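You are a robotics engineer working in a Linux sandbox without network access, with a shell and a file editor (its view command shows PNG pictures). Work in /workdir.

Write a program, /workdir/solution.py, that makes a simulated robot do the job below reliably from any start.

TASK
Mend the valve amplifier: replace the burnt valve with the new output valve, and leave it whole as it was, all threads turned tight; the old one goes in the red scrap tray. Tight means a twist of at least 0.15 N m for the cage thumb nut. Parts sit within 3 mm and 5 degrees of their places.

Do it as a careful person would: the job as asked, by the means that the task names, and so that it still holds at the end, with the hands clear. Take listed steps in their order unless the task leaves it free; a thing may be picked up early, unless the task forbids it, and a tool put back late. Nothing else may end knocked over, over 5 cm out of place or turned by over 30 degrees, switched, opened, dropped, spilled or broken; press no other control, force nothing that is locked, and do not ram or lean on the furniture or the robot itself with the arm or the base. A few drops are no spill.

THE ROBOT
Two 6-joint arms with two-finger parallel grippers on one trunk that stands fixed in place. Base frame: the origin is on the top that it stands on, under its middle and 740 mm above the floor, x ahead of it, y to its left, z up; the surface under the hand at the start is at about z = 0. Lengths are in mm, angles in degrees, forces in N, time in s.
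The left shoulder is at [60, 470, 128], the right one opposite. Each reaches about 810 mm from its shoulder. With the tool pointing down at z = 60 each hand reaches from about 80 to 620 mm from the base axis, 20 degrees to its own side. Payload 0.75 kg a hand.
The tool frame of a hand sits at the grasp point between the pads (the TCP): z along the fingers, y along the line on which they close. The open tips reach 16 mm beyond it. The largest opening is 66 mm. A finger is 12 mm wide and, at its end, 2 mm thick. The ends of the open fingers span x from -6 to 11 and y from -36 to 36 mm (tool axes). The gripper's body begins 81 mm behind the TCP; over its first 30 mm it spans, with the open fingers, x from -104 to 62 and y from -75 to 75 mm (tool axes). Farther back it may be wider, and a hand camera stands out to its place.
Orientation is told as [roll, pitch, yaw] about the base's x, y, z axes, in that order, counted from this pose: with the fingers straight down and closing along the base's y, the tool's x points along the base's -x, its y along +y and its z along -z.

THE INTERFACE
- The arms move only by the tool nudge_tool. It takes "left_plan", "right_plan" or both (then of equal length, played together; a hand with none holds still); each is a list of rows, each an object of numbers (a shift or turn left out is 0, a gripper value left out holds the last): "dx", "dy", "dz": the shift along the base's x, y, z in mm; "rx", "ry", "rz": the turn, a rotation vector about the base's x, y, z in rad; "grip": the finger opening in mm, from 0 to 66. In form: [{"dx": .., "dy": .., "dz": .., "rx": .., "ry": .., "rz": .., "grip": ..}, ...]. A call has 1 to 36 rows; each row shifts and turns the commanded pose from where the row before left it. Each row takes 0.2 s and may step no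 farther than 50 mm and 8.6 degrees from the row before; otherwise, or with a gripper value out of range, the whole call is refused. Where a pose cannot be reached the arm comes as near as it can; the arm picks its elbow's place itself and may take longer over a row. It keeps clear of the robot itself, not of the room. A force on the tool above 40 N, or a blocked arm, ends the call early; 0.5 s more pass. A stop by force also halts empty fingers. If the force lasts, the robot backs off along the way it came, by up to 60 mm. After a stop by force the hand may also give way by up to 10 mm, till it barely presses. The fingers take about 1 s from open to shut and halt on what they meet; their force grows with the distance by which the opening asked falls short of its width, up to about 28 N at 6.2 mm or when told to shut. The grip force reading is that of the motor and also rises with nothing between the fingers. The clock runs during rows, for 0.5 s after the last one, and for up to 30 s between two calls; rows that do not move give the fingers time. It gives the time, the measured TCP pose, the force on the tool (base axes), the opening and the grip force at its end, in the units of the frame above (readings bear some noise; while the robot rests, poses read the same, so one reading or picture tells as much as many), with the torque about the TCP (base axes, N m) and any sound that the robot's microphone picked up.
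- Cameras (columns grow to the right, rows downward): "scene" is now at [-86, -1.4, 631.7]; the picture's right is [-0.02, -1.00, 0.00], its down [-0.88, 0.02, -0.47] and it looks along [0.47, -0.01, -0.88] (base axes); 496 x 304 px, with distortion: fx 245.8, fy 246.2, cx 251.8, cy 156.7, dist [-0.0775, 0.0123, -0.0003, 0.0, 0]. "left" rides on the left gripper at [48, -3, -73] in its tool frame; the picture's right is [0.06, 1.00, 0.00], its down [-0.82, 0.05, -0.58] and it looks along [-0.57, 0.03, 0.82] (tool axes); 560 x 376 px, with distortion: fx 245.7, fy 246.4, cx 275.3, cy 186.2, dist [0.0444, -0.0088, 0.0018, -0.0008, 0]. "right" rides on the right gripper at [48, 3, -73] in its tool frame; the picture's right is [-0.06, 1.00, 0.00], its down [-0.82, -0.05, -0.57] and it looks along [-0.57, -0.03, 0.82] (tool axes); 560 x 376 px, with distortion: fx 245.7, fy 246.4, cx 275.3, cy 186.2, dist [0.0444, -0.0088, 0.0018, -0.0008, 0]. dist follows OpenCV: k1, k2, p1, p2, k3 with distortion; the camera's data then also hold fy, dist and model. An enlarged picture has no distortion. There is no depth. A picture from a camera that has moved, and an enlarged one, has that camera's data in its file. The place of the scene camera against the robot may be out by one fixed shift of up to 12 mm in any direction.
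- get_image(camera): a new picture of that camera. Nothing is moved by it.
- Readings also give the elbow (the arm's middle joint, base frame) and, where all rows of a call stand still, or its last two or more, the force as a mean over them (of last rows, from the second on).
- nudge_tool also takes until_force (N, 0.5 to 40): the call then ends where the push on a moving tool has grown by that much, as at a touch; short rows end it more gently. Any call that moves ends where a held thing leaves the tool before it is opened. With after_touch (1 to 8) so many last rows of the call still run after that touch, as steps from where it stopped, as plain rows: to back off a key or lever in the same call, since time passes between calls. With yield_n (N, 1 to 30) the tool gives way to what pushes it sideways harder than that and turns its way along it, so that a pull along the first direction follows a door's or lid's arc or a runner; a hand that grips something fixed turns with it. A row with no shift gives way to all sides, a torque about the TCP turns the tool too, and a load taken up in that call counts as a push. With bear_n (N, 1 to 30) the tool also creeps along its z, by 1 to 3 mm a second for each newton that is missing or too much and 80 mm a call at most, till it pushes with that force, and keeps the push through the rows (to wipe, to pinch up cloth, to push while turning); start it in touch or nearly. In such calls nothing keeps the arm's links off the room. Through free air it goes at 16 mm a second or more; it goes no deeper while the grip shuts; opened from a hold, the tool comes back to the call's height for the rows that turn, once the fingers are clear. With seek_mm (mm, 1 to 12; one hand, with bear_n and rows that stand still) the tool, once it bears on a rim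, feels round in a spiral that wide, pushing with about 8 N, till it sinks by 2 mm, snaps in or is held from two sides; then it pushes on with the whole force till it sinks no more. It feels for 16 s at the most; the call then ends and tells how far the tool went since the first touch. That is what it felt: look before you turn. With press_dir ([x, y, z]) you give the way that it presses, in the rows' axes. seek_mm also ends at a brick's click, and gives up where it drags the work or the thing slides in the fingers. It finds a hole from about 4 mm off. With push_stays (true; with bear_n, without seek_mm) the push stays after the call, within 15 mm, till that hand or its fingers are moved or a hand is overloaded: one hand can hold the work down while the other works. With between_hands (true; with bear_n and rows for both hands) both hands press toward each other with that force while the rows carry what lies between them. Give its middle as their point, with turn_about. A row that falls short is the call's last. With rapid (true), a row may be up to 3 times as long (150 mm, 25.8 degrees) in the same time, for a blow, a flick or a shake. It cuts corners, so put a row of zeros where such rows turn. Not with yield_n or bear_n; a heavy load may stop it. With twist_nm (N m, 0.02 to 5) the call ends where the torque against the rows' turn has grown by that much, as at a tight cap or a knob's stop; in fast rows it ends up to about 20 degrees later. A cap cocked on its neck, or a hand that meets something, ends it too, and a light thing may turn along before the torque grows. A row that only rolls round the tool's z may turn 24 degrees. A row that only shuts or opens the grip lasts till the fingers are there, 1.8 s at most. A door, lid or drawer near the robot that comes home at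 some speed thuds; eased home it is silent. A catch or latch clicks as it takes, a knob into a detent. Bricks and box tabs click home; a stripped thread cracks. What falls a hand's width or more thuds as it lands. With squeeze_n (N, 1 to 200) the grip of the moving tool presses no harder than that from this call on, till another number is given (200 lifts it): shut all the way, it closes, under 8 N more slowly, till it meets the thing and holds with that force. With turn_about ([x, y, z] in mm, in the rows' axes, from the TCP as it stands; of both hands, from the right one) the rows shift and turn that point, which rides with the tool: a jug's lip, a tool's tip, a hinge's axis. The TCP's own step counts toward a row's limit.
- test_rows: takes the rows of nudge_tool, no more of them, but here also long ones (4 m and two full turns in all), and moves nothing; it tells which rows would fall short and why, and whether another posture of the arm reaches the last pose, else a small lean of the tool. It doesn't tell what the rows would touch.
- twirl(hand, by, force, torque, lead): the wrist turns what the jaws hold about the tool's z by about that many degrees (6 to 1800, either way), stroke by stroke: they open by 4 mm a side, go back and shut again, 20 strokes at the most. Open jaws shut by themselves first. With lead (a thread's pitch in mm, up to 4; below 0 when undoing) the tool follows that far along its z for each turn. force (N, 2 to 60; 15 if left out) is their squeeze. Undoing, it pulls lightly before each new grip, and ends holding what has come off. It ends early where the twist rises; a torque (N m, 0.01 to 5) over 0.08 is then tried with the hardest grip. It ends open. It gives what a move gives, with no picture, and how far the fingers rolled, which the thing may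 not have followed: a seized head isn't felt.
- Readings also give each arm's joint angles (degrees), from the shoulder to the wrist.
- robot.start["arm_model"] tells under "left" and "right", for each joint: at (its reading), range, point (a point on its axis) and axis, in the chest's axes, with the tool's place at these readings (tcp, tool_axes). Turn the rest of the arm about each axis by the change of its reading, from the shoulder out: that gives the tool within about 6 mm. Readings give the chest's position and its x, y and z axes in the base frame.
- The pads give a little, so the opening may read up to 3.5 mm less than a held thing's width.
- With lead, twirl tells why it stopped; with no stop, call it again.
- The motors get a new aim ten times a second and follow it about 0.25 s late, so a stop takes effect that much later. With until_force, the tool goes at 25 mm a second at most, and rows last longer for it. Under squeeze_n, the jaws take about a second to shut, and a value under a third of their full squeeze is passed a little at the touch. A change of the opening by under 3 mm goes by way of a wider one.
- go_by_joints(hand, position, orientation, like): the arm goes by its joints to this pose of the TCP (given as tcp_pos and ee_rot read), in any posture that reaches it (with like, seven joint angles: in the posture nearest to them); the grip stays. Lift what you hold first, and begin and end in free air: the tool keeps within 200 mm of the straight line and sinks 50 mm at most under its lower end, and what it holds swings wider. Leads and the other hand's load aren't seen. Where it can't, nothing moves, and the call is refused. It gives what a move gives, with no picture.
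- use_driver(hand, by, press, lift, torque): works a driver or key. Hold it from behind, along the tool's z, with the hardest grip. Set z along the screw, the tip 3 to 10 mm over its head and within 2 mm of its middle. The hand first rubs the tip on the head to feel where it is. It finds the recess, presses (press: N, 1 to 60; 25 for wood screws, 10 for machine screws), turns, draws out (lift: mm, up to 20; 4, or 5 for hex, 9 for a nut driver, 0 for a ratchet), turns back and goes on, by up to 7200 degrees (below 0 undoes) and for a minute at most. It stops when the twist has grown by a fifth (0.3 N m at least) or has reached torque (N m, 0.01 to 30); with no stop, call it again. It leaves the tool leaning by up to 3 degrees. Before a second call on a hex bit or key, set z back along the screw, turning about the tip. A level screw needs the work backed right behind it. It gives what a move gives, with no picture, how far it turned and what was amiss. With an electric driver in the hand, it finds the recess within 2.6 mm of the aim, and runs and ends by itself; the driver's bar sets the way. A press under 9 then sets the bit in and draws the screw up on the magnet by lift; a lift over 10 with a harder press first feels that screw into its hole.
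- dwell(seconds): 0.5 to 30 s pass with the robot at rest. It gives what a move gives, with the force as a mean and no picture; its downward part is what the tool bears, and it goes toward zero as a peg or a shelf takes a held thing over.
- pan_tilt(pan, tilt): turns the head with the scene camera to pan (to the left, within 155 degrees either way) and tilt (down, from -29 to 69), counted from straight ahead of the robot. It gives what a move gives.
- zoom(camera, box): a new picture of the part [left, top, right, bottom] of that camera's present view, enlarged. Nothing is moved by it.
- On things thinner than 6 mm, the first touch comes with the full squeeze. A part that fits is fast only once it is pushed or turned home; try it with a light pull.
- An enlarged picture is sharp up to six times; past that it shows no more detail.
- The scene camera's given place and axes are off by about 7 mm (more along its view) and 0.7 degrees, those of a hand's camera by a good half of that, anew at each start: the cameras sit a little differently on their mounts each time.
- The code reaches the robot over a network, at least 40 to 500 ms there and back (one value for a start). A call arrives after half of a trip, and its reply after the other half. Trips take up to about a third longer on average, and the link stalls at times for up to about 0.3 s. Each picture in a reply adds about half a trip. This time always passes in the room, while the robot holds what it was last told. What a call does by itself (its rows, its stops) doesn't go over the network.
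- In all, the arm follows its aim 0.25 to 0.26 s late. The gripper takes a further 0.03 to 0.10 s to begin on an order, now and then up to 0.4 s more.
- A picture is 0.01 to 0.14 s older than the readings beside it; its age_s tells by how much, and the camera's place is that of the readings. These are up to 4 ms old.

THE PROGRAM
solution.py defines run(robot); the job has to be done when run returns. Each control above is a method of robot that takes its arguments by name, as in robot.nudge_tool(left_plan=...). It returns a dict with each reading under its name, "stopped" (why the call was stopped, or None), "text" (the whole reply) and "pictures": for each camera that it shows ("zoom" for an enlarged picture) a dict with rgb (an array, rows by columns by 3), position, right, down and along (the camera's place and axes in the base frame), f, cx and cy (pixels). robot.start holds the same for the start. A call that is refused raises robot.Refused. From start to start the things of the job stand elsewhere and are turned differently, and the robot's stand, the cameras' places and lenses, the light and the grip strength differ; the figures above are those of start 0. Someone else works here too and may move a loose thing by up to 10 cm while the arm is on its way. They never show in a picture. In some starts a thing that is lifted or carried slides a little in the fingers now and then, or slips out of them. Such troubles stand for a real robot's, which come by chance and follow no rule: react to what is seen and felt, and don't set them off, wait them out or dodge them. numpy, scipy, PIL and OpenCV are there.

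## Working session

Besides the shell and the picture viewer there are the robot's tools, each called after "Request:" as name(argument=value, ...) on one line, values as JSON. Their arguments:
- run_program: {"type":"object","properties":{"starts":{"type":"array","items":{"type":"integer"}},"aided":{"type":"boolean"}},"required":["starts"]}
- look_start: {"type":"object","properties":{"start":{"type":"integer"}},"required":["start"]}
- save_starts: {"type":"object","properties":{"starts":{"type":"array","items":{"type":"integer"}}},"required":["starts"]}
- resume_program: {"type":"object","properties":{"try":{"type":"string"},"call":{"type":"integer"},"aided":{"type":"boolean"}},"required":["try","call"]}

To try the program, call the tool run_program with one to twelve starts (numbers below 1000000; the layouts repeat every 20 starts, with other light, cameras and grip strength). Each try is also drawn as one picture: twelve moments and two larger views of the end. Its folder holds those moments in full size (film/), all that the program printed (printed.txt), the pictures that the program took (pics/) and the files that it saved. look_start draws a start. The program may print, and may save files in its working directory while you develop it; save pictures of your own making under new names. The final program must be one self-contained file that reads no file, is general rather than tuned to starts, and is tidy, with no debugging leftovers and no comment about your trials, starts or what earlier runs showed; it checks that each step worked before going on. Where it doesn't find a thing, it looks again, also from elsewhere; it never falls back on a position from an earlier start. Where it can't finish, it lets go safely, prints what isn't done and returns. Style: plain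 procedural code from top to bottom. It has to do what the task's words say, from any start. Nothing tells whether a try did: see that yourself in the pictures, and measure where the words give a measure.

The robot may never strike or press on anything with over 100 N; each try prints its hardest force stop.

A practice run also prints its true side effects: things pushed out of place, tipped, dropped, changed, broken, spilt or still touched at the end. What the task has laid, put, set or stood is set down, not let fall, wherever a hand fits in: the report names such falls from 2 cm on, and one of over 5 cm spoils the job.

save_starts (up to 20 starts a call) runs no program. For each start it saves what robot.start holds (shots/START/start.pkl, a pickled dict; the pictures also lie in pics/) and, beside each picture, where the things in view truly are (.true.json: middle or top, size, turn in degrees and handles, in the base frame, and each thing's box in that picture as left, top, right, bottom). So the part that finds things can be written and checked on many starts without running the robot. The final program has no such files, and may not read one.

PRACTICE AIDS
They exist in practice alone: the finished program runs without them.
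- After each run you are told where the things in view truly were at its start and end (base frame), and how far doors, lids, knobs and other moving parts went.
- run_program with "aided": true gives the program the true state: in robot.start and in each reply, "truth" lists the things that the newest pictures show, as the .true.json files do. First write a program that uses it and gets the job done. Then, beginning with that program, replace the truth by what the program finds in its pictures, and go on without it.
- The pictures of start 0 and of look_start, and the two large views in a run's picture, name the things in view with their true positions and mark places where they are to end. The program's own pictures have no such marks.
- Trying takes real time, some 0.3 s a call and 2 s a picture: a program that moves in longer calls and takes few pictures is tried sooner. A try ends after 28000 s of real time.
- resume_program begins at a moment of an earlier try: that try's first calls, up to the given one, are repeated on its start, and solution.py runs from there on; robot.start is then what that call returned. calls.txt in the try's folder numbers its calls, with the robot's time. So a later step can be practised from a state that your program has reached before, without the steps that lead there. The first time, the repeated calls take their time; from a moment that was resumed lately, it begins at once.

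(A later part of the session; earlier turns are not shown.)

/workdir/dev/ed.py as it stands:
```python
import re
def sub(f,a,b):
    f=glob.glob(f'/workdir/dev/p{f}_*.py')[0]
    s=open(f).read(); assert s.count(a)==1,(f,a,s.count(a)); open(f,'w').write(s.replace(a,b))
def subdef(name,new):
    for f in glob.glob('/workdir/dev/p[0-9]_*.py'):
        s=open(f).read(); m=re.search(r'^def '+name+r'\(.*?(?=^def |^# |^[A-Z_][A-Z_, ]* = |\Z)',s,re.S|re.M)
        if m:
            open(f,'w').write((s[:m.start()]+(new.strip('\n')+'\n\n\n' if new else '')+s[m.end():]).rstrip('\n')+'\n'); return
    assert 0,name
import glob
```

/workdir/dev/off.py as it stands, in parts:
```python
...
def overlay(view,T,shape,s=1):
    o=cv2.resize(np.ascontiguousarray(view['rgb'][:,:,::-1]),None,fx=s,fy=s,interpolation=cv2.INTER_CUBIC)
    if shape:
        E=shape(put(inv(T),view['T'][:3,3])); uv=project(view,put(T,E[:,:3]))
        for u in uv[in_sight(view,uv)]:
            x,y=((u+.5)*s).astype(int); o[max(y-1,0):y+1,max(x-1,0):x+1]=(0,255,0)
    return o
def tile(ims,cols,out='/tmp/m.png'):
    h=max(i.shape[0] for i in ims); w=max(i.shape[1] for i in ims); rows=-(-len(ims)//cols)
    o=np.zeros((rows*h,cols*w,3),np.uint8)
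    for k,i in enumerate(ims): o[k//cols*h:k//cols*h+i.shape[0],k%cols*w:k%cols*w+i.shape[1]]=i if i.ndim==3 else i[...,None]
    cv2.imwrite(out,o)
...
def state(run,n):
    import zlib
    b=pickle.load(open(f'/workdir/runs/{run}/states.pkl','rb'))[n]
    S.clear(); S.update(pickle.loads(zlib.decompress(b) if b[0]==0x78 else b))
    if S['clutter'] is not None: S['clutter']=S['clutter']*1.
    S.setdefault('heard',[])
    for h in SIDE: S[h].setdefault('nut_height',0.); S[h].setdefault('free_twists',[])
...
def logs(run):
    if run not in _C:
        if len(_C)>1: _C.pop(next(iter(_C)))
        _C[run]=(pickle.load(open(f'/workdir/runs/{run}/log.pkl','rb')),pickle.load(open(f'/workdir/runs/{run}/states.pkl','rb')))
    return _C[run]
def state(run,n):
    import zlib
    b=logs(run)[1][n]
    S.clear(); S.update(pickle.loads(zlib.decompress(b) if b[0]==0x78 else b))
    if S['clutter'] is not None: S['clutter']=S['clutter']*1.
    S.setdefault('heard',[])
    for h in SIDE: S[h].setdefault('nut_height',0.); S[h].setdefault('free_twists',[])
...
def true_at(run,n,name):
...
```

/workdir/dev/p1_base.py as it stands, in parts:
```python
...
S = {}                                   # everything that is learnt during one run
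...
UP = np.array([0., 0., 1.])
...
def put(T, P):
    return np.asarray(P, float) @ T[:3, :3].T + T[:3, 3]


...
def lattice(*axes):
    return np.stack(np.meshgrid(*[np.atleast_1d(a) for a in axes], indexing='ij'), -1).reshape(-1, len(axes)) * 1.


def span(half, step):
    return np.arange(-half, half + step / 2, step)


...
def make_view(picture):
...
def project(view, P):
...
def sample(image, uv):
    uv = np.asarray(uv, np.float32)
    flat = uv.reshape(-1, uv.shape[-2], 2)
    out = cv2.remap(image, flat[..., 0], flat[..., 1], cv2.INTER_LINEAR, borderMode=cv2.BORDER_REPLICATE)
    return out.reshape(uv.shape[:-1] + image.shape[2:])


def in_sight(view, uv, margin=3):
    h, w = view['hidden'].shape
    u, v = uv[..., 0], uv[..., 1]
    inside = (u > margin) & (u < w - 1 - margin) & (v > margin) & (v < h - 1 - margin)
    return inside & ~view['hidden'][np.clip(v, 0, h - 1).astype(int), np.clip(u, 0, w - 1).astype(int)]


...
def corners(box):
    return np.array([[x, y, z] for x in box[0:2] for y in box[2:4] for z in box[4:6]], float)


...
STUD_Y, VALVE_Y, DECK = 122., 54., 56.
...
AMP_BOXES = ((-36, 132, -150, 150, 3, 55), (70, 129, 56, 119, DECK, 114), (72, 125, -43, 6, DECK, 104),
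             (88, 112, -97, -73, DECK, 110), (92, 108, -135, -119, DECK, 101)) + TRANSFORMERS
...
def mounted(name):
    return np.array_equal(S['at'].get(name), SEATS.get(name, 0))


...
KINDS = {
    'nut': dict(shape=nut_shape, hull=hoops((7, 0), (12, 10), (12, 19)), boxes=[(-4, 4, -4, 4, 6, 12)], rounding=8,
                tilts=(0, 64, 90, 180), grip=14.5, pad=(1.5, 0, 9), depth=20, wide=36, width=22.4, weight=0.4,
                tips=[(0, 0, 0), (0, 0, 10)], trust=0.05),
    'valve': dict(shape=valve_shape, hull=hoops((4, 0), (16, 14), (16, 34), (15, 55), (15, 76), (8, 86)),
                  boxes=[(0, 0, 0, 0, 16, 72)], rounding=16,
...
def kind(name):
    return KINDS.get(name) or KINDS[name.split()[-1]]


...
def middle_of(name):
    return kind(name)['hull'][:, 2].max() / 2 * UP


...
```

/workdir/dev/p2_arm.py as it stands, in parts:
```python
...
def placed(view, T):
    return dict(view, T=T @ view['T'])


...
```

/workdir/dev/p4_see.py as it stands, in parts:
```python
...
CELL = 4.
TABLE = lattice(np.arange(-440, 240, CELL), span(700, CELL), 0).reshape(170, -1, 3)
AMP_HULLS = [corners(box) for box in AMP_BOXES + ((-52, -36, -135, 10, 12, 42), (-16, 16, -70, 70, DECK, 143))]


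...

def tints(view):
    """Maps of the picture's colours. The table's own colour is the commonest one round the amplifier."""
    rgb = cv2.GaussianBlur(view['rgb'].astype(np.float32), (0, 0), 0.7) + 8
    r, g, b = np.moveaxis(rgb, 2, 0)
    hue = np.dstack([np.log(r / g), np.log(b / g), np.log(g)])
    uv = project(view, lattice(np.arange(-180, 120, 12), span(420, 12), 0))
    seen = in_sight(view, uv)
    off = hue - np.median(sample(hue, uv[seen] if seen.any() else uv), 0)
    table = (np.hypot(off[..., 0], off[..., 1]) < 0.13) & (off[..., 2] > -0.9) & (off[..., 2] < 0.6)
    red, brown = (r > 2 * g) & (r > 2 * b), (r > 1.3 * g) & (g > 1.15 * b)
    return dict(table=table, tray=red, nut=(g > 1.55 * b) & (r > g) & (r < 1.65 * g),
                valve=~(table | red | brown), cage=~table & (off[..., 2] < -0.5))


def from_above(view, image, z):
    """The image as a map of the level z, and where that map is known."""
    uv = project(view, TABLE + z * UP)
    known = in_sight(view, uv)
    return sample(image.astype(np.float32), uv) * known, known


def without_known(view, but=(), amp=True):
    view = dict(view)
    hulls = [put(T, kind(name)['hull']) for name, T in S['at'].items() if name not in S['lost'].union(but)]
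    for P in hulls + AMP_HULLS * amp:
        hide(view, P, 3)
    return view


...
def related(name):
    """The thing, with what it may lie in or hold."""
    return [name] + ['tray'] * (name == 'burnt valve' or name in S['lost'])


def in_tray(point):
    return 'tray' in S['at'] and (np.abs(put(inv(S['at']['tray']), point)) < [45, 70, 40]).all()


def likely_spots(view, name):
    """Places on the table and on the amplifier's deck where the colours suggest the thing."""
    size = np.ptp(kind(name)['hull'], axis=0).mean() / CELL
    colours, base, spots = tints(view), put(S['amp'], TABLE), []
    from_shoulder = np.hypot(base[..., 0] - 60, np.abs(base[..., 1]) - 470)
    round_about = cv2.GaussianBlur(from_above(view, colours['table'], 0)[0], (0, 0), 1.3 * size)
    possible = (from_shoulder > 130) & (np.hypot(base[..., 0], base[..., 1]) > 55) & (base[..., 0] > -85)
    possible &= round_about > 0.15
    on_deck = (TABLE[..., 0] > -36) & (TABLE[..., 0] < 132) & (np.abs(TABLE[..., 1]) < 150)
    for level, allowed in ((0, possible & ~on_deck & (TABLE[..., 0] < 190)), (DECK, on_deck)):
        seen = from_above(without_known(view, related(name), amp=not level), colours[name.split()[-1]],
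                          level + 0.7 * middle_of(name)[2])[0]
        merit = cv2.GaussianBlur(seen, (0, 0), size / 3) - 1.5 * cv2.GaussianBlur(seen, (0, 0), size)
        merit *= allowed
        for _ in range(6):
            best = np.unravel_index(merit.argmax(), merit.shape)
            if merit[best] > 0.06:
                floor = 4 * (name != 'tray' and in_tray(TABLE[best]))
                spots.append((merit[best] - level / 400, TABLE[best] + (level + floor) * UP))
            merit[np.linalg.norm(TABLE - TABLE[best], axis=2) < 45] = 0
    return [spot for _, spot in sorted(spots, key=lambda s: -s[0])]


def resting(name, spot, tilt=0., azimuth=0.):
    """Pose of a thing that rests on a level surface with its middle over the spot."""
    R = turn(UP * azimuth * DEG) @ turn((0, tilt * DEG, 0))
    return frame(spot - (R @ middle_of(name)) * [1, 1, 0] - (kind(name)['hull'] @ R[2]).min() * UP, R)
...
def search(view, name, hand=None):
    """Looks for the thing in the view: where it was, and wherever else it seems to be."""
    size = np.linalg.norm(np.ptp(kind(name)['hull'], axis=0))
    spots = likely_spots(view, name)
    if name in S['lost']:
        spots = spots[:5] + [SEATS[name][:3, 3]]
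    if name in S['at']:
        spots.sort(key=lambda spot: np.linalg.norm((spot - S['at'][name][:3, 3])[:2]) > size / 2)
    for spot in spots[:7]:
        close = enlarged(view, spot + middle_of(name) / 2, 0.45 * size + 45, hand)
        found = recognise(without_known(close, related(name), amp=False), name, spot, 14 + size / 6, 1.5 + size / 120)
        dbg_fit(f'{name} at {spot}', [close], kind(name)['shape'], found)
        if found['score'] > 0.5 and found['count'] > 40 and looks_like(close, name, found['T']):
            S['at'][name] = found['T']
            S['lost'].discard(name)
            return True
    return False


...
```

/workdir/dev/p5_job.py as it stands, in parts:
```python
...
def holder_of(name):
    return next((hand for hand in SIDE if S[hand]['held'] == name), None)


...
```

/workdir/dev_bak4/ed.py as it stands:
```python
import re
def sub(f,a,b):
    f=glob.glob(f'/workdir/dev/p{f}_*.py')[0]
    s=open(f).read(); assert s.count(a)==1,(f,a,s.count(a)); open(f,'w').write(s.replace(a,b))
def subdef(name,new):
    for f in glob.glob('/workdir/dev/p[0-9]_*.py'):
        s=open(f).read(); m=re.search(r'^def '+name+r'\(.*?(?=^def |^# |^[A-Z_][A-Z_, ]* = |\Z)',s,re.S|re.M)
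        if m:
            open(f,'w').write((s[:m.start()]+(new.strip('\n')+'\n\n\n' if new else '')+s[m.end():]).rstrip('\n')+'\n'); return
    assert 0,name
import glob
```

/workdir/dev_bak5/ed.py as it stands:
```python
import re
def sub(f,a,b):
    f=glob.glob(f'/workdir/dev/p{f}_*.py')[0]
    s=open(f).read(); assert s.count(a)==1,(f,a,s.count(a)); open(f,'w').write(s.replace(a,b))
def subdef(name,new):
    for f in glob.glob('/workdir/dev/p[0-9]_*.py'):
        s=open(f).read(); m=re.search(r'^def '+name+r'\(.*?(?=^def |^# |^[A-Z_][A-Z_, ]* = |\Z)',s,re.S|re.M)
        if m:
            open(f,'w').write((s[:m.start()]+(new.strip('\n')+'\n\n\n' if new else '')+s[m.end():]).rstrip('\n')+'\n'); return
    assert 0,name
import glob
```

```bash
cd /workdir; rm -f /tmp/m.png; cat > /tmp/a.py <<'E'
exec(open('/workdir/dev/off.py').read())
ims=[]
for run in ('024_start18','024_start15','024_start2','024_start9'):
    L=logs(run)[0]
    ns=[i+1 for i,(n,a,r) in enumerate(L) if n=='get_image' and a['camera']=='scene']
    print(run,ns)
    n=ns[min(len(ns)-1,6)]
    ims.append(cv2.resize(L[n-1][2]['pictures']['scene']['rgb'][:,:,::-1],None,fx=1.6,fy=1.6,interpolation=cv2.INTER_CUBIC))
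tile(ims,2)
E
python3 /tmp/a.py
```

```text
024_start18 [7, 9, 91, 117, 154, 234, 236, 255, 292, 337, 370, 404, 435, 471, 473, 486, 517]
024_start15 [7, 9]
024_start2 [7, 9, 87, 119, 155, 186, 199, 230, 250, 252, 264, 281, 283, 295, 312, 314, 326, 343, 345, 357, 374, 376, 388, 405, 407, 419]
024_start9 [7, 9, 89, 118, 160, 194, 196, 215, 237, 307, 392, 394, 414, 499, 501, 521, 606, 608, 627, 712, 714, 734, 819, 821, 841]
```

View /tmp/m.png

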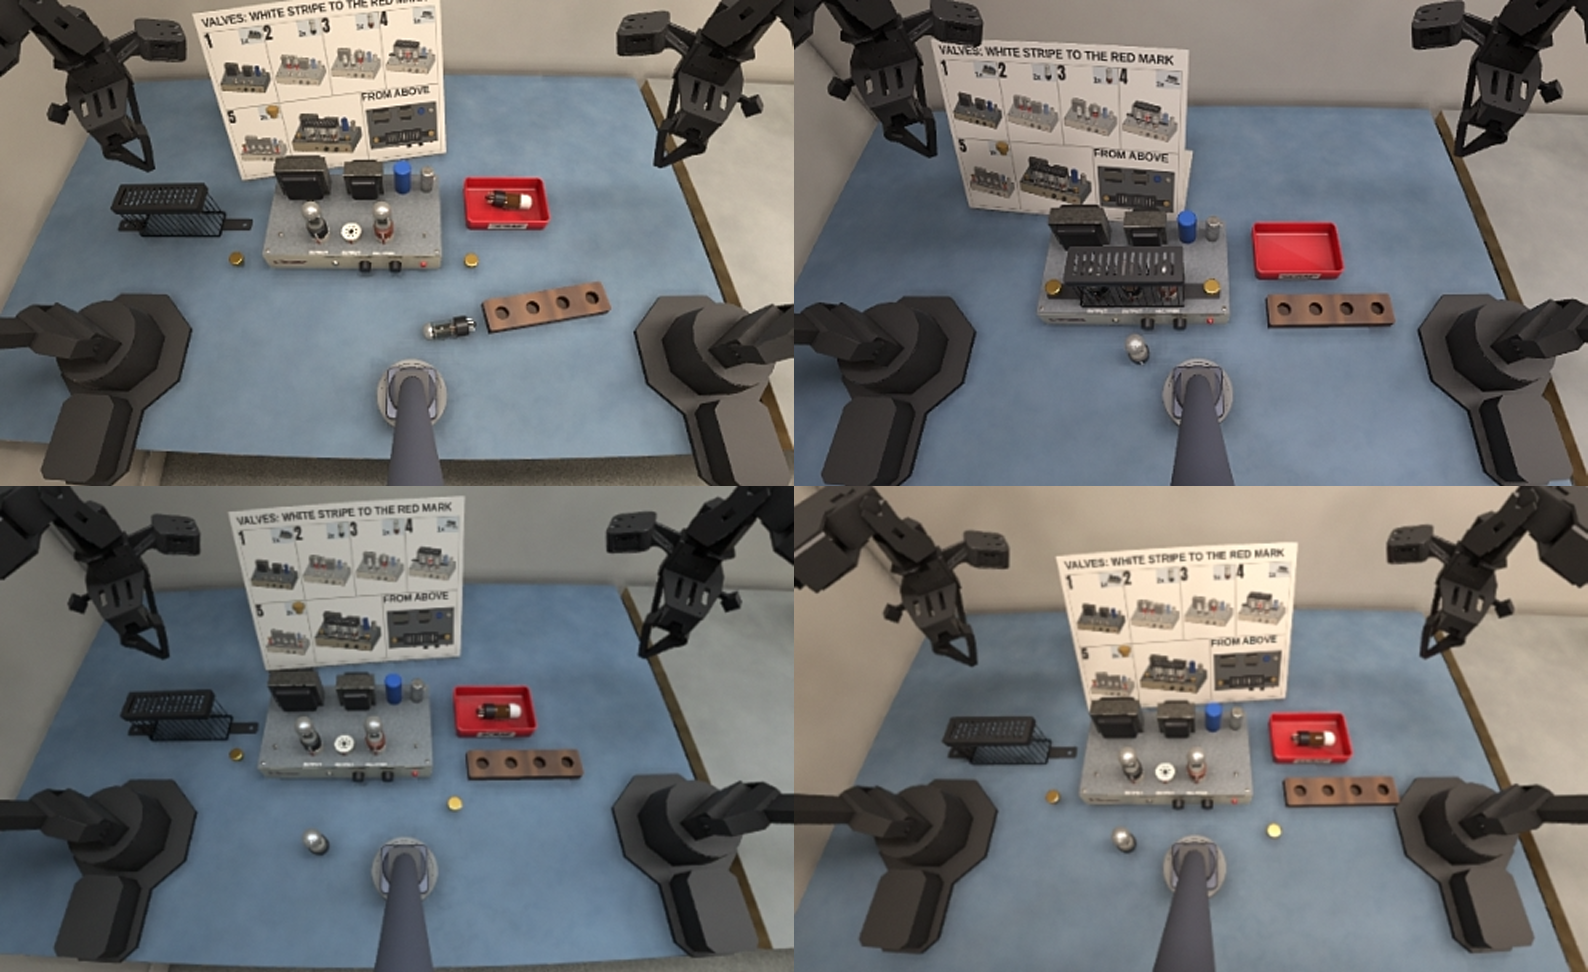

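```bash
cd /workdir; cat > /tmp/e1.py <<'E'
exec(open('/workdir/dev/ed.py').read())
subdef('tints','''
def tints(view):
    """Maps of the picture's colours. The table's own colour is the commonest one round the amplifier."""
    rgb = cv2.GaussianBlur(view['rgb'].astype(np.float32), (0, 0), 0.7) + 8
    r, g, b = np.moveaxis(rgb, 2, 0)
    hue = np.dstack([np.log(r / g), np.log(b / g), np.log(g)])
    uv = project(view, lattice(np.arange(-180, 120, 12), span(420, 12), 0))
    seen = in_sight(view, uv)
    off = hue - np.median(sample(hue, uv[seen] if seen.any() else uv), 0)
    table = (np.hypot(off[..., 0], off[..., 1]) < 0.13) & (off[..., 2] > -0.9) & (off[..., 2] < 0.6)
    red = (r > 2 * g) & (r > 2 * b) & (g < 1.3 * b)
    return dict(table=table, tray=red, nut=(g > 1.55 * b) & (r > g) & (r < 1.65 * g), valve=~(table | red),
                brown=(r > 1.4 * g) & (g > 1.15 * b), dark=~red & (off[..., 2] < -0.6), cage=~table & (off[..., 2] < -0.5))
''')
subdef('likely_spots','''
def likely_spots(view, name):
    """Places on the table and on the amplifier's deck where the colours suggest the thing, the likeliest first."""
    size, cue = np.ptp(kind(name)['hull'], axis=0).mean() / CELL, name.split()[-1]
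    colours, base, spots = tints(view), put(S['amp'], TABLE), []
    from_shoulder = np.hypot(base[..., 0] - 60, np.abs(base[..., 1]) - 470)
    round_about = cv2.GaussianBlur(from_above(view, colours['table'], 0)[0], (0, 0), 1.3 * size)
    possible = (from_shoulder > 130) & (np.hypot(base[..., 0], base[..., 1]) > 55) & (base[..., 0] > -85)
    possible &= round_about > 0.1
    on_deck = (TABLE[..., 0] > -36) & (TABLE[..., 0] < 132) & (np.abs(TABLE[..., 1]) < 150)
    for level, allowed in ((0, possible & ~on_deck & (TABLE[..., 0] < 230)), (DECK, on_deck)):
        image = colours['dark' if level and cue == 'valve' else cue]
        seen = from_above(without_known(view, related(name), AMP_HULLS[bool(level):]), image,
                          level + 0.7 * middle_of(name)[2])[0]
        if cue == 'valve':
            broad = cv2.morphologyEx(seen, cv2.MORPH_OPEN, cv2.getStructuringElement(cv2.MORPH_ELLIPSE, (12, 12)))
            seen = seen * (cv2.dilate(broad, np.ones((5, 5))) < 0.5)
        merit = cv2.GaussianBlur(seen, (0, 0), size / 3) - 1.5 * cv2.GaussianBlur(seen, (0, 0), size)
        merit *= allowed
        for _ in range(6):
            best = np.unravel_index(merit.argmax(), merit.shape)
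            if merit[best] > 0.06:
                spots.append((merit[best] - level / 600, spot_under(name, TABLE[best] + (level + 1) * UP)))
            merit[np.linalg.norm(TABLE - TABLE[best], axis=2) < 45] = 0
    return [spot for _, spot in sorted(spots, key=lambda s: -s[0])]
''')
sub(4,'''def without_known(view, but=(), amp=True):
    view = dict(view)
    hulls = [put(T, kind(name)['hull']) for name, T in S['at'].items() if name not in S['lost'].union(but)]
    for P in hulls + AMP_HULLS * amp:
''','''def without_known(view, but=(), more=AMP_HULLS):
    view = dict(view)
    for P in [put(T, kind(name)['hull']) for name, T in S['at'].items() if name not in S['lost'].union(but)] + more:
''')
sub(4,'''AMP_HULLS = [corners(box) for box in AMP_BOXES + ((-52, -36, -135, 10, 12, 42), (-16, 16, -70, 70, DECK, 143))]
''','''KNOBS = (-52, -36, -135, 10, 12, 42)
AMP_HULLS = [corners(box) for box in AMP_BOXES + (KNOBS,)]
AMP_HULLS += [KINDS['valve']['hull'] + (0, y, 57) for y in (-VALVE_Y, VALVE_Y)]
''')
sub(4,'''def likely_spots(view, name):''','''def spot_under(name, point):
    """The place under the point on which a thing would rest: the deck, the tray's floor or the table."""
    if -36 < point[0] < 132 and abs(point[1]) < 150 and point[2] > DECK:
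        return np.r_[point[:2], DECK]
    return np.r_[point[:2], 4 * (name != 'tray' and in_tray(point * [1, 1, 0]))]


def likely_spots(view, name):''')
sub(4,"without_known(close, related(name), amp=False)","without_known(close, related(name), AMP_HULLS[-2:])")
E
python3 /tmp/e1.py
cat > /tmp/a.py <<'E'
exec(open('/workdir/dev/off.py').read())
from collections import defaultdict
res=defaultdict(list)
for run in sorted(glob.glob('runs/024_*')):
    run=run[5:]; L=logs(run)[0]
    ns=[i+1 for i,(n,a,r) in enumerate(L) if n=='get_image' and a['camera']=='scene'][1:9]
    for n in ns:
        state(run,n)
        if np.array_equal(S['amp'],np.eye(4)): continue
        view=placed(make_view(L[n-1][2]['pictures']['scene']),S['scene_fix'])
        for name,tn in (('new valve','output valve'),('burnt valve','burnt valve'),('left nut','cage thumb nut'),('right nut','cage thumb nut'),('cage','valve cage'),('tray','scrap tray')):
            if mounted(name) or holder_of(name): continue
            ts=[np.array(t[0]) for t in true_at(run,n,tn) if t[0][2]<60]
            if name in S['at'] and ts: ts=[min(ts,key=lambda t:np.linalg.norm((t-S['at'][name][:3,3])[:2]))]
            if not ts: continue
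            sp=likely_spots(view,name)
            d=[np.linalg.norm((s-ts[0])[:2]) for s in sp]
            k=int(np.argmin(d)) if d else -1
            res[name].append((run[9:],n,k,round(d[k]) if d else -1,len(sp)))
for k,v in res.items(): print(k,' '.join(f'{a}:{b}:r{c}/d{d}/n{e}' for a,b,c,d,e in v))
E
time python3 /tmp/a.py
```

```text
new valve 1:9:r0/d12/n6 1:79:r1/d12/n6 1:104:r0/d12/n6 1:136:r0/d12/n6 1:214:r0/d12/n6 1:216:r0/d12/n6 1:229:r0/d12/n6 1:247:r0/d12/n6 13:9:r2/d10/n6 13:91:r2/d10/n6 13:121:r1/d10/n6 13:153:r1/d10/n6 13:183:r1/d10/n6 13:196:r1/d10/n6 15:9:r1/d8/n6 18:9:r3/d11/n6 18:91:r3/d11/n6 18:117:r3/d11/n6 18:154:r3/d11/n6 18:234:r3/d11/n6 18:236:r3/d11/n6 18:255:r3/d11/n6 18:292:r3/d11/n6 2:9:r2/d7/n6 2:87:r2/d7/n5 2:119:r2/d7/n6 2:155:r2/d7/n6 2:186:r2/d7/n6 2:199:r2/d7/n5 3:9:r2/d10/n6 3:89:r2/d10/n6 3:116:r2/d10/n6 3:153:r1/d10/n6 3:231:r1/d10/n6 3:233:r1/d10/n6 3:246:r1/d10/n6 3:324:r1/d10/n6 4:9:r2/d9/n6 4:86:r2/d9/n6 4:114:r3/d9/n6 4:149:r3/d9/n6 4:180:r3/d9/n6 4:193:r3/d9/n6 4:309:r3/d9/n6 4:311:r3/d9/n6 5:9:r2/d9/n6 5:86:r1/d9/n6 5:117:r2/d9/n6 5:151:r1/d9/n6 5:229:r0/d9/n6 5:231:r0/d9/n6 5:244:r0/d9/n6 5:275:r0/d9/n6 6:9:r3/d12/n6 6:84:r2/d12/n6 6:112:r2/d12/n6 6:147:r2/d12/n6 6:149:r2/d12/n6 6:164:r3/d12/n6 6:235:r2/d12/n6 6:329:r1/d12/n6 7:9:r1/d9/n6 7:81:r1/d9/n5 7:108:r1/d9/n5 7:150:r1/d9/n4 7:184:r1/d9/n4 7:186:r1/d9/n5 7:210:r0/d6/n4 7:238:r1/d9/n5 8:9:r2/d7/n6 8:82:r2/d7/n4 8:95:r2/d7/n5 8:97:r1/d7/n5 8:102:r1/d7/n5 8:115:r1/d7/n5 8:117:r1/d7/n5 8:122:r1/d7/n5 9:9:r1/d10/n6 9:89:r1/d10/n4 9:118:r1/d10/n4 9:160:r1/d10/n4 9:194:r1/d10/n4 9:196:r1/d10/n3 9:215:r0/d10/n3 9:237:r0/d10/n3
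tray 1:9:r0/d12/n6 1:79:r0/d12/n6 1:104:r0/d12/n6 1:136:r0/d45/n6 1:214:r4/d13/n6 1:216:r4/d13/n6 1:229:r4/d13/n6 1:247:r4/d13/n6 13:9:r0/d12/n6 13:91:r0/d12/n6 13:121:r0/d12/n6 13:153:r3/d17/n6 13:183:r5/d12/n6 13:196:r5/d12/n6 13:273:r5/d12/n6 13:330:r5/d12/n6 15:9:r0/d12/n6 18:9:r0/d12/n6 18:91:r0/d12/n6 18:117:r0/d12/n6 18:154:r5/d20/n6 18:234:r5/d20/n6 18:236:r5/d20/n6 18:255:r5/d20/n6 18:292:r0/d51/n6 2:9:r0/d9/n6 2:87:r0/d9/n6 2:119:r0/d9/n6 2:155:r3/d20/n6 2:186:r4/d14/n6 2:199:r4/d14/n6 2:230:r4/d14/n6 2:250:r4/d14/n6 3:9:r0/d12/n6 3:89:r0/d12/n6 3:116:r0/d12/n6 3:153:r3/d23/n6 3:231:r3/d23/n6 3:233:r3/d23/n6 3:246:r3/d23/n6 3:324:r3/d23/n6 4:9:r0/d11/n6 4:86:r0/d12/n6 4:114:r0/d12/n6 4:149:r3/d17/n6 4:180:r5/d7/n6 4:193:r5/d7/n6 4:309:r5/d7/n6 4:311:r5/d7/n6 5:9:r0/d12/n6 5:86:r0/d12/n6 5:117:r0/d12/n6 5:151:r4/d17/n6 5:229:r4/d17/n6 5:231:r4/d17/n6 5:244:r4/d17/n6 5:275:r5/d16/n6 6:9:r0/d12/n6 6:84:r0/d12/n6 6:112:r0/d12/n6 6:147:r0/d12/n6 6:149:r0/d12/n6 6:164:r0/d12/n6 6:235:r0/d12/n6 6:329:r4/d27/n6 7:9:r0/d9/n6 7:81:r0/d9/n6 7:108:r0/d9/n6 7:150:r3/d49/n6 7:184:r3/d24/n6 7:186:r2/d24/n6 7:210:r3/d24/n6 7:238:r3/d24/n6 8:9:r0/d12/n6 8:82:r0/d12/n6 8:95:r0/d12/n6 8:97:r0/d12/n6 8:102:r0/d12/n6 8:115:r0/d12/n6 8:117:r0/d12/n6 8:122:r0/d12/n6 9:9:r0/d9/n6 9:89:r0/d9/n6 9:118:r0/d9/n6 9:160:r3/d20/n6 9:194:r3/d21/n6 9:196:r3/d21/n6 9:215:r3/d21/n6 9:237:r3/d21/n6
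left nut 1:79:r1/d9/n2 1:104:r1/d9/n2 1:136:r1/d9/n2 1:214:r1/d9/n3 1:216:r1/d9/n2 1:229:r1/d9/n2 1:247:r1/d9/n2 13:91:r0/d9/n1 13:121:r0/d9/n1 13:153:r0/d9/n2 13:183:r0/d9/n1 13:196:r0/d9/n1 13:273:r0/d9/n2 13:330:r0/d9/n2 18:91:r0/d9/n1 18:117:r0/d9/n1 18:154:r0/d9/n1 18:234:r0/d9/n1 18:236:r0/d9/n1 18:255:r0/d9/n1 18:292:r0/d9/n1 2:87:r0/d9/n1 2:119:r0/d9/n1 2:155:r0/d9/n1 2:186:r0/d9/n1 2:199:r0/d9/n1 2:230:r0/d9/n1 2:250:r0/d9/n1 3:89:r0/d7/n5 3:116:r0/d10/n6 3:153:r0/d7/n6 3:231:r0/d7/n6 3:233:r0/d10/n5 3:246:r0/d10/n6 3:324:r0/d10/n5 4:86:r0/d9/n1 4:114:r0/d9/n1 4:149:r0/d9/n1 4:180:r0/d9/n1 4:193:r0/d9/n1 4:309:r0/d9/n1 4:311:r0/d9/n1 5:86:r0/d7/n1 5:117:r0/d7/n1 5:151:r0/d7/n1 5:229:r0/d7/n1 5:231:r0/d7/n2 5:244:r0/d7/n1 5:275:r0/d7/n1 6:84:r0/d8/n2 6:112:r0/d11/n3 6:147:r0/d11/n4 6:149:r0/d11/n4 6:164:r0/d11/n5 6:235:r0/d11/n1 6:329:r0/d11/n3 7:81:r1/d7/n6 7:108:r1/d7/n6 7:150:r1/d7/n6 7:184:r1/d7/n6 7:186:r1/d10/n6 7:210:r1/d10/n6 7:238:r1/d10/n6 8:82:r1/d6/n4 8:95:r1/d6/n5 8:97:r1/d6/n4 8:102:r1/d6/n5 8:115:r1/d6/n5 8:117:r0/d6/n4 8:122:r1/d6/n5 9:89:r1/d11/n2 9:118:r1/d11/n2 9:160:r1/d11/n3 9:194:r1/d11/n3 9:196:r1/d11/n3 9:215:r1/d9/n2 9:237:r1/d11/n3
right nut 1:79:r1/d5/n2 1:104:r1/d5/n2 1:136:r1/d5/n2 1:214:r1/d5/n3 1:216:r1/d5/n2 1:229:r1/d5/n2 1:247:r1/d5/n2 13:91:r0/d5/n1 13:121:r0/d5/n1 13:153:r0/d5/n2 13:183:r0/d5/n1 13:196:r0/d5/n1 13:273:r0/d5/n2 13:330:r0/d5/n2 18:91:r0/d5/n1 18:117:r0/d5/n1 18:154:r0/d5/n1 18:234:r0/d5/n1 18:236:r0/d5/n1 18:255:r0/d5/n1 18:292:r0/d5/n1 2:87:r0/d6/n1 2:119:r0/d6/n1 2:155:r0/d6/n1 2:186:r0/d6/n1 2:199:r0/d6/n1 2:230:r0/d6/n1 2:250:r0/d6/n1 3:89:r0/d5/n5 3:116:r0/d5/n6 3:153:r0/d5/n6 3:231:r0/d5/n6 3:233:r0/d5/n5 3:246:r0/d5/n6 3:324:r0/d5/n5 4:86:r0/d2/n1 4:114:r0/d2/n1 4:149:r0/d2/n1 4:180:r0/d2/n1 4:193:r0/d2/n1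 4:309:r0/d2/n1 4:311:r0/d2/n1 5:86:r0/d2/n1 5:117:r0/d6/n1 5:151:r0/d6/n1 5:229:r0/d2/n1 5:231:r0/d4/n2 5:244:r0/d2/n1 5:275:r0/d4/n1 6:84:r0/d6/n2 6:112:r0/d3/n3 6:147:r0/d6/n4 6:149:r0/d3/n4 6:164:r0/d3/n5 6:235:r0/d3/n1 6:329:r0/d3/n3 7:81:r0/d5/n6 7:108:r0/d5/n6 7:150:r0/d5/n6 7:184:r0/d5/n6 7:186:r0/d5/n6 7:210:r0/d5/n6 7:238:r1/d5/n6 8:82:r1/d3/n4 8:95:r1/d3/n5 8:97:r1/d3/n4 8:102:r1/d5/n5 8:115:r1/d5/n5 8:117:r1/d3/n4 8:122:r1/d3/n5 9:89:r0/d473/n1 9:118:r0/d473/n1 9:160:r0/d473/n2 9:194:r0/d473/n2 9:196:r0/d473/n2 9:215:r0/d473/n1 9:237:r0/d473/n2
cage 1:104:r4/d27/n6 1:136:r3/d23/n6 1:214:r5/d35/n6 1:216:r5/d35/n6 1:229:r5/d35/n6 1:247:r2/d50/n6 13:121:r3/d46/n6 13:153:r2/d42/n6 13:183:r2/d46/n6 13:196:r1/d46/n6 13:273:r2/d46/n6 18:117:r5/d32/n6 18:154:r1/d48/n6 18:234:r2/d48/n6 18:236:r2/d48/n6 18:255:r2/d50/n6 18:292:r3/d45/n6 2:119:r5/d12/n6 2:155:r5/d12/n6 2:186:r5/d11/n6 2:199:r5/d9/n6 2:230:r4/d9/n6 2:250:r1/d40/n6 3:116:r4/d57/n6 3:153:r4/d57/n6 3:231:r2/d53/n6 3:233:r2/d53/n6 3:246:r2/d53/n6 3:324:r1/d55/n6 4:114:r5/d45/n6 4:149:r4/d45/n6 4:180:r2/d236/n6 4:193:r5/d45/n6 4:309:r5/d51/n6 4:311:r5/d49/n6 5:117:r2/d22/n6 5:151:r3/d22/n6 5:229:r3/d10/n6 5:231:r3/d10/n6 5:244:r3/d10/n6 5:275:r3/d10/n6 6:112:r2/d7/n6 6:147:r4/d17/n6 6:149:r3/d4/n6 6:164:r2/d15/n6 6:235:r2/d7/n6 6:329:r2/d7/n6 7:108:r2/d299/n6 7:150:r2/d299/n6 7:184:r2/d299/n6 7:186:r2/d299/n6 7:210:r2/d299/n6 7:238:r2/d299/n6 9:118:r1/d279/n6 9:160:r5/d257/n6 9:194:r5/d257/n6 9:196:r5/d265/n6 9:215:r5/d263/n6 9:237:r5/d265/n6
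burnt valve 1:136:r3/d11/n6 1:214:r3/d9/n6 1:216:r4/d9/n6 1:229:r4/d9/n6 1:247:r4/d11/n6 13:153:r3/d8/n6 13:183:r3/d8/n6 13:196:r3/d8/n6 13:273:r3/d8/n6 13:330:r3/d8/n6 18:154:r2/d10/n6 18:234:r3/d10/n6 18:236:r3/d10/n6 18:255:r3/d10/n6 18:292:r3/d10/n6 2:155:r3/d16/n6 2:186:r3/d14/n6 2:199:r3/d13/n6 2:230:r2/d13/n6 2:250:r3/d13/n7 3:153:r1/d9/n6 3:231:r1/d9/n6 3:233:r1/d9/n6 3:246:r1/d9/n6 3:324:r2/d9/n6 4:149:r3/d12/n6 4:180:r3/d11/n6 4:193:r3/d12/n6 4:309:r3/d12/n6 4:311:r3/d12/n6 5:151:r3/d9/n6 5:229:r4/d9/n6 5:231:r5/d10/n6 5:244:r5/d10/n6 5:275:r5/d10/n6 6:147:r1/d7/n6 6:149:r1/d7/n6 6:164:r1/d7/n6 6:235:r1/d7/n6 6:329:r4/d14/n6 7:150:r1/d15/n5 7:184:r1/d15/n5 7:186:r1/d15/n5 7:210:r1/d15/n5 7:238:r1/d15/n5 9:160:r1/d17/n4 9:194:r1/d17/n4 9:196:r1/d13/n3 9:215:r1/d13/n3 9:237:r1/d13/n3
real	0m28.694s
user	0m21.186s
sys	0m4.095s
```

```bash
cd /workdir; rm -f /tmp/m.png; cat > /tmp/a.py <<'E'
exec(open('/workdir/dev/off.py').read())
ims=[]
for run,n,name in (('024_start18',9,'new valve'),('024_start5',244,'burnt valve'),('024_start9',160,'right nut'),('024_start7',150,'cage')):
    L=logs(run)[0]; state(run,n)
    view=placed(make_view(L[n-1][2]['pictures']['scene']),S['scene_fix'])
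    o=overlay(view,None,None,2)
    for k,s in enumerate(likely_spots(view,name)):
        u=(project(view,s+0.7*middle_of(name))*2).astype(int); cv2.circle(o,tuple(u),10,(0,255,0)); cv2.putText(o,str(k),tuple(u+10),0,.6,(0,255,0),2)
    ims.append(o)
    if 'nut' in name:
        for t in true_at(run,n,'cage thumb nut'):
            u=project(view,np.array(t[0])+[0,0,9]).astype(int); print(t,view['rgb'][u[1]-2:u[1]+3,u[0]].tolist())
        print(S['at'][name][:3,3])
tile(ims,2)
E
python3 /tmp/a.py
```

```text
([-26.0, 211.0, 10.0], -73.0, 0) [[142, 111, 66], [150, 110, 52], [152, 111, 49], [151, 110, 49], [149, 111, 53]]
([-88.0, -188.0, 10.0], 0.0, 0) [[255, 241, 165], [255, 247, 160], [255, 249, 161], [255, 250, 166], [255, 252, 175]]
[ -87.7  -188.16   -1.23]
```

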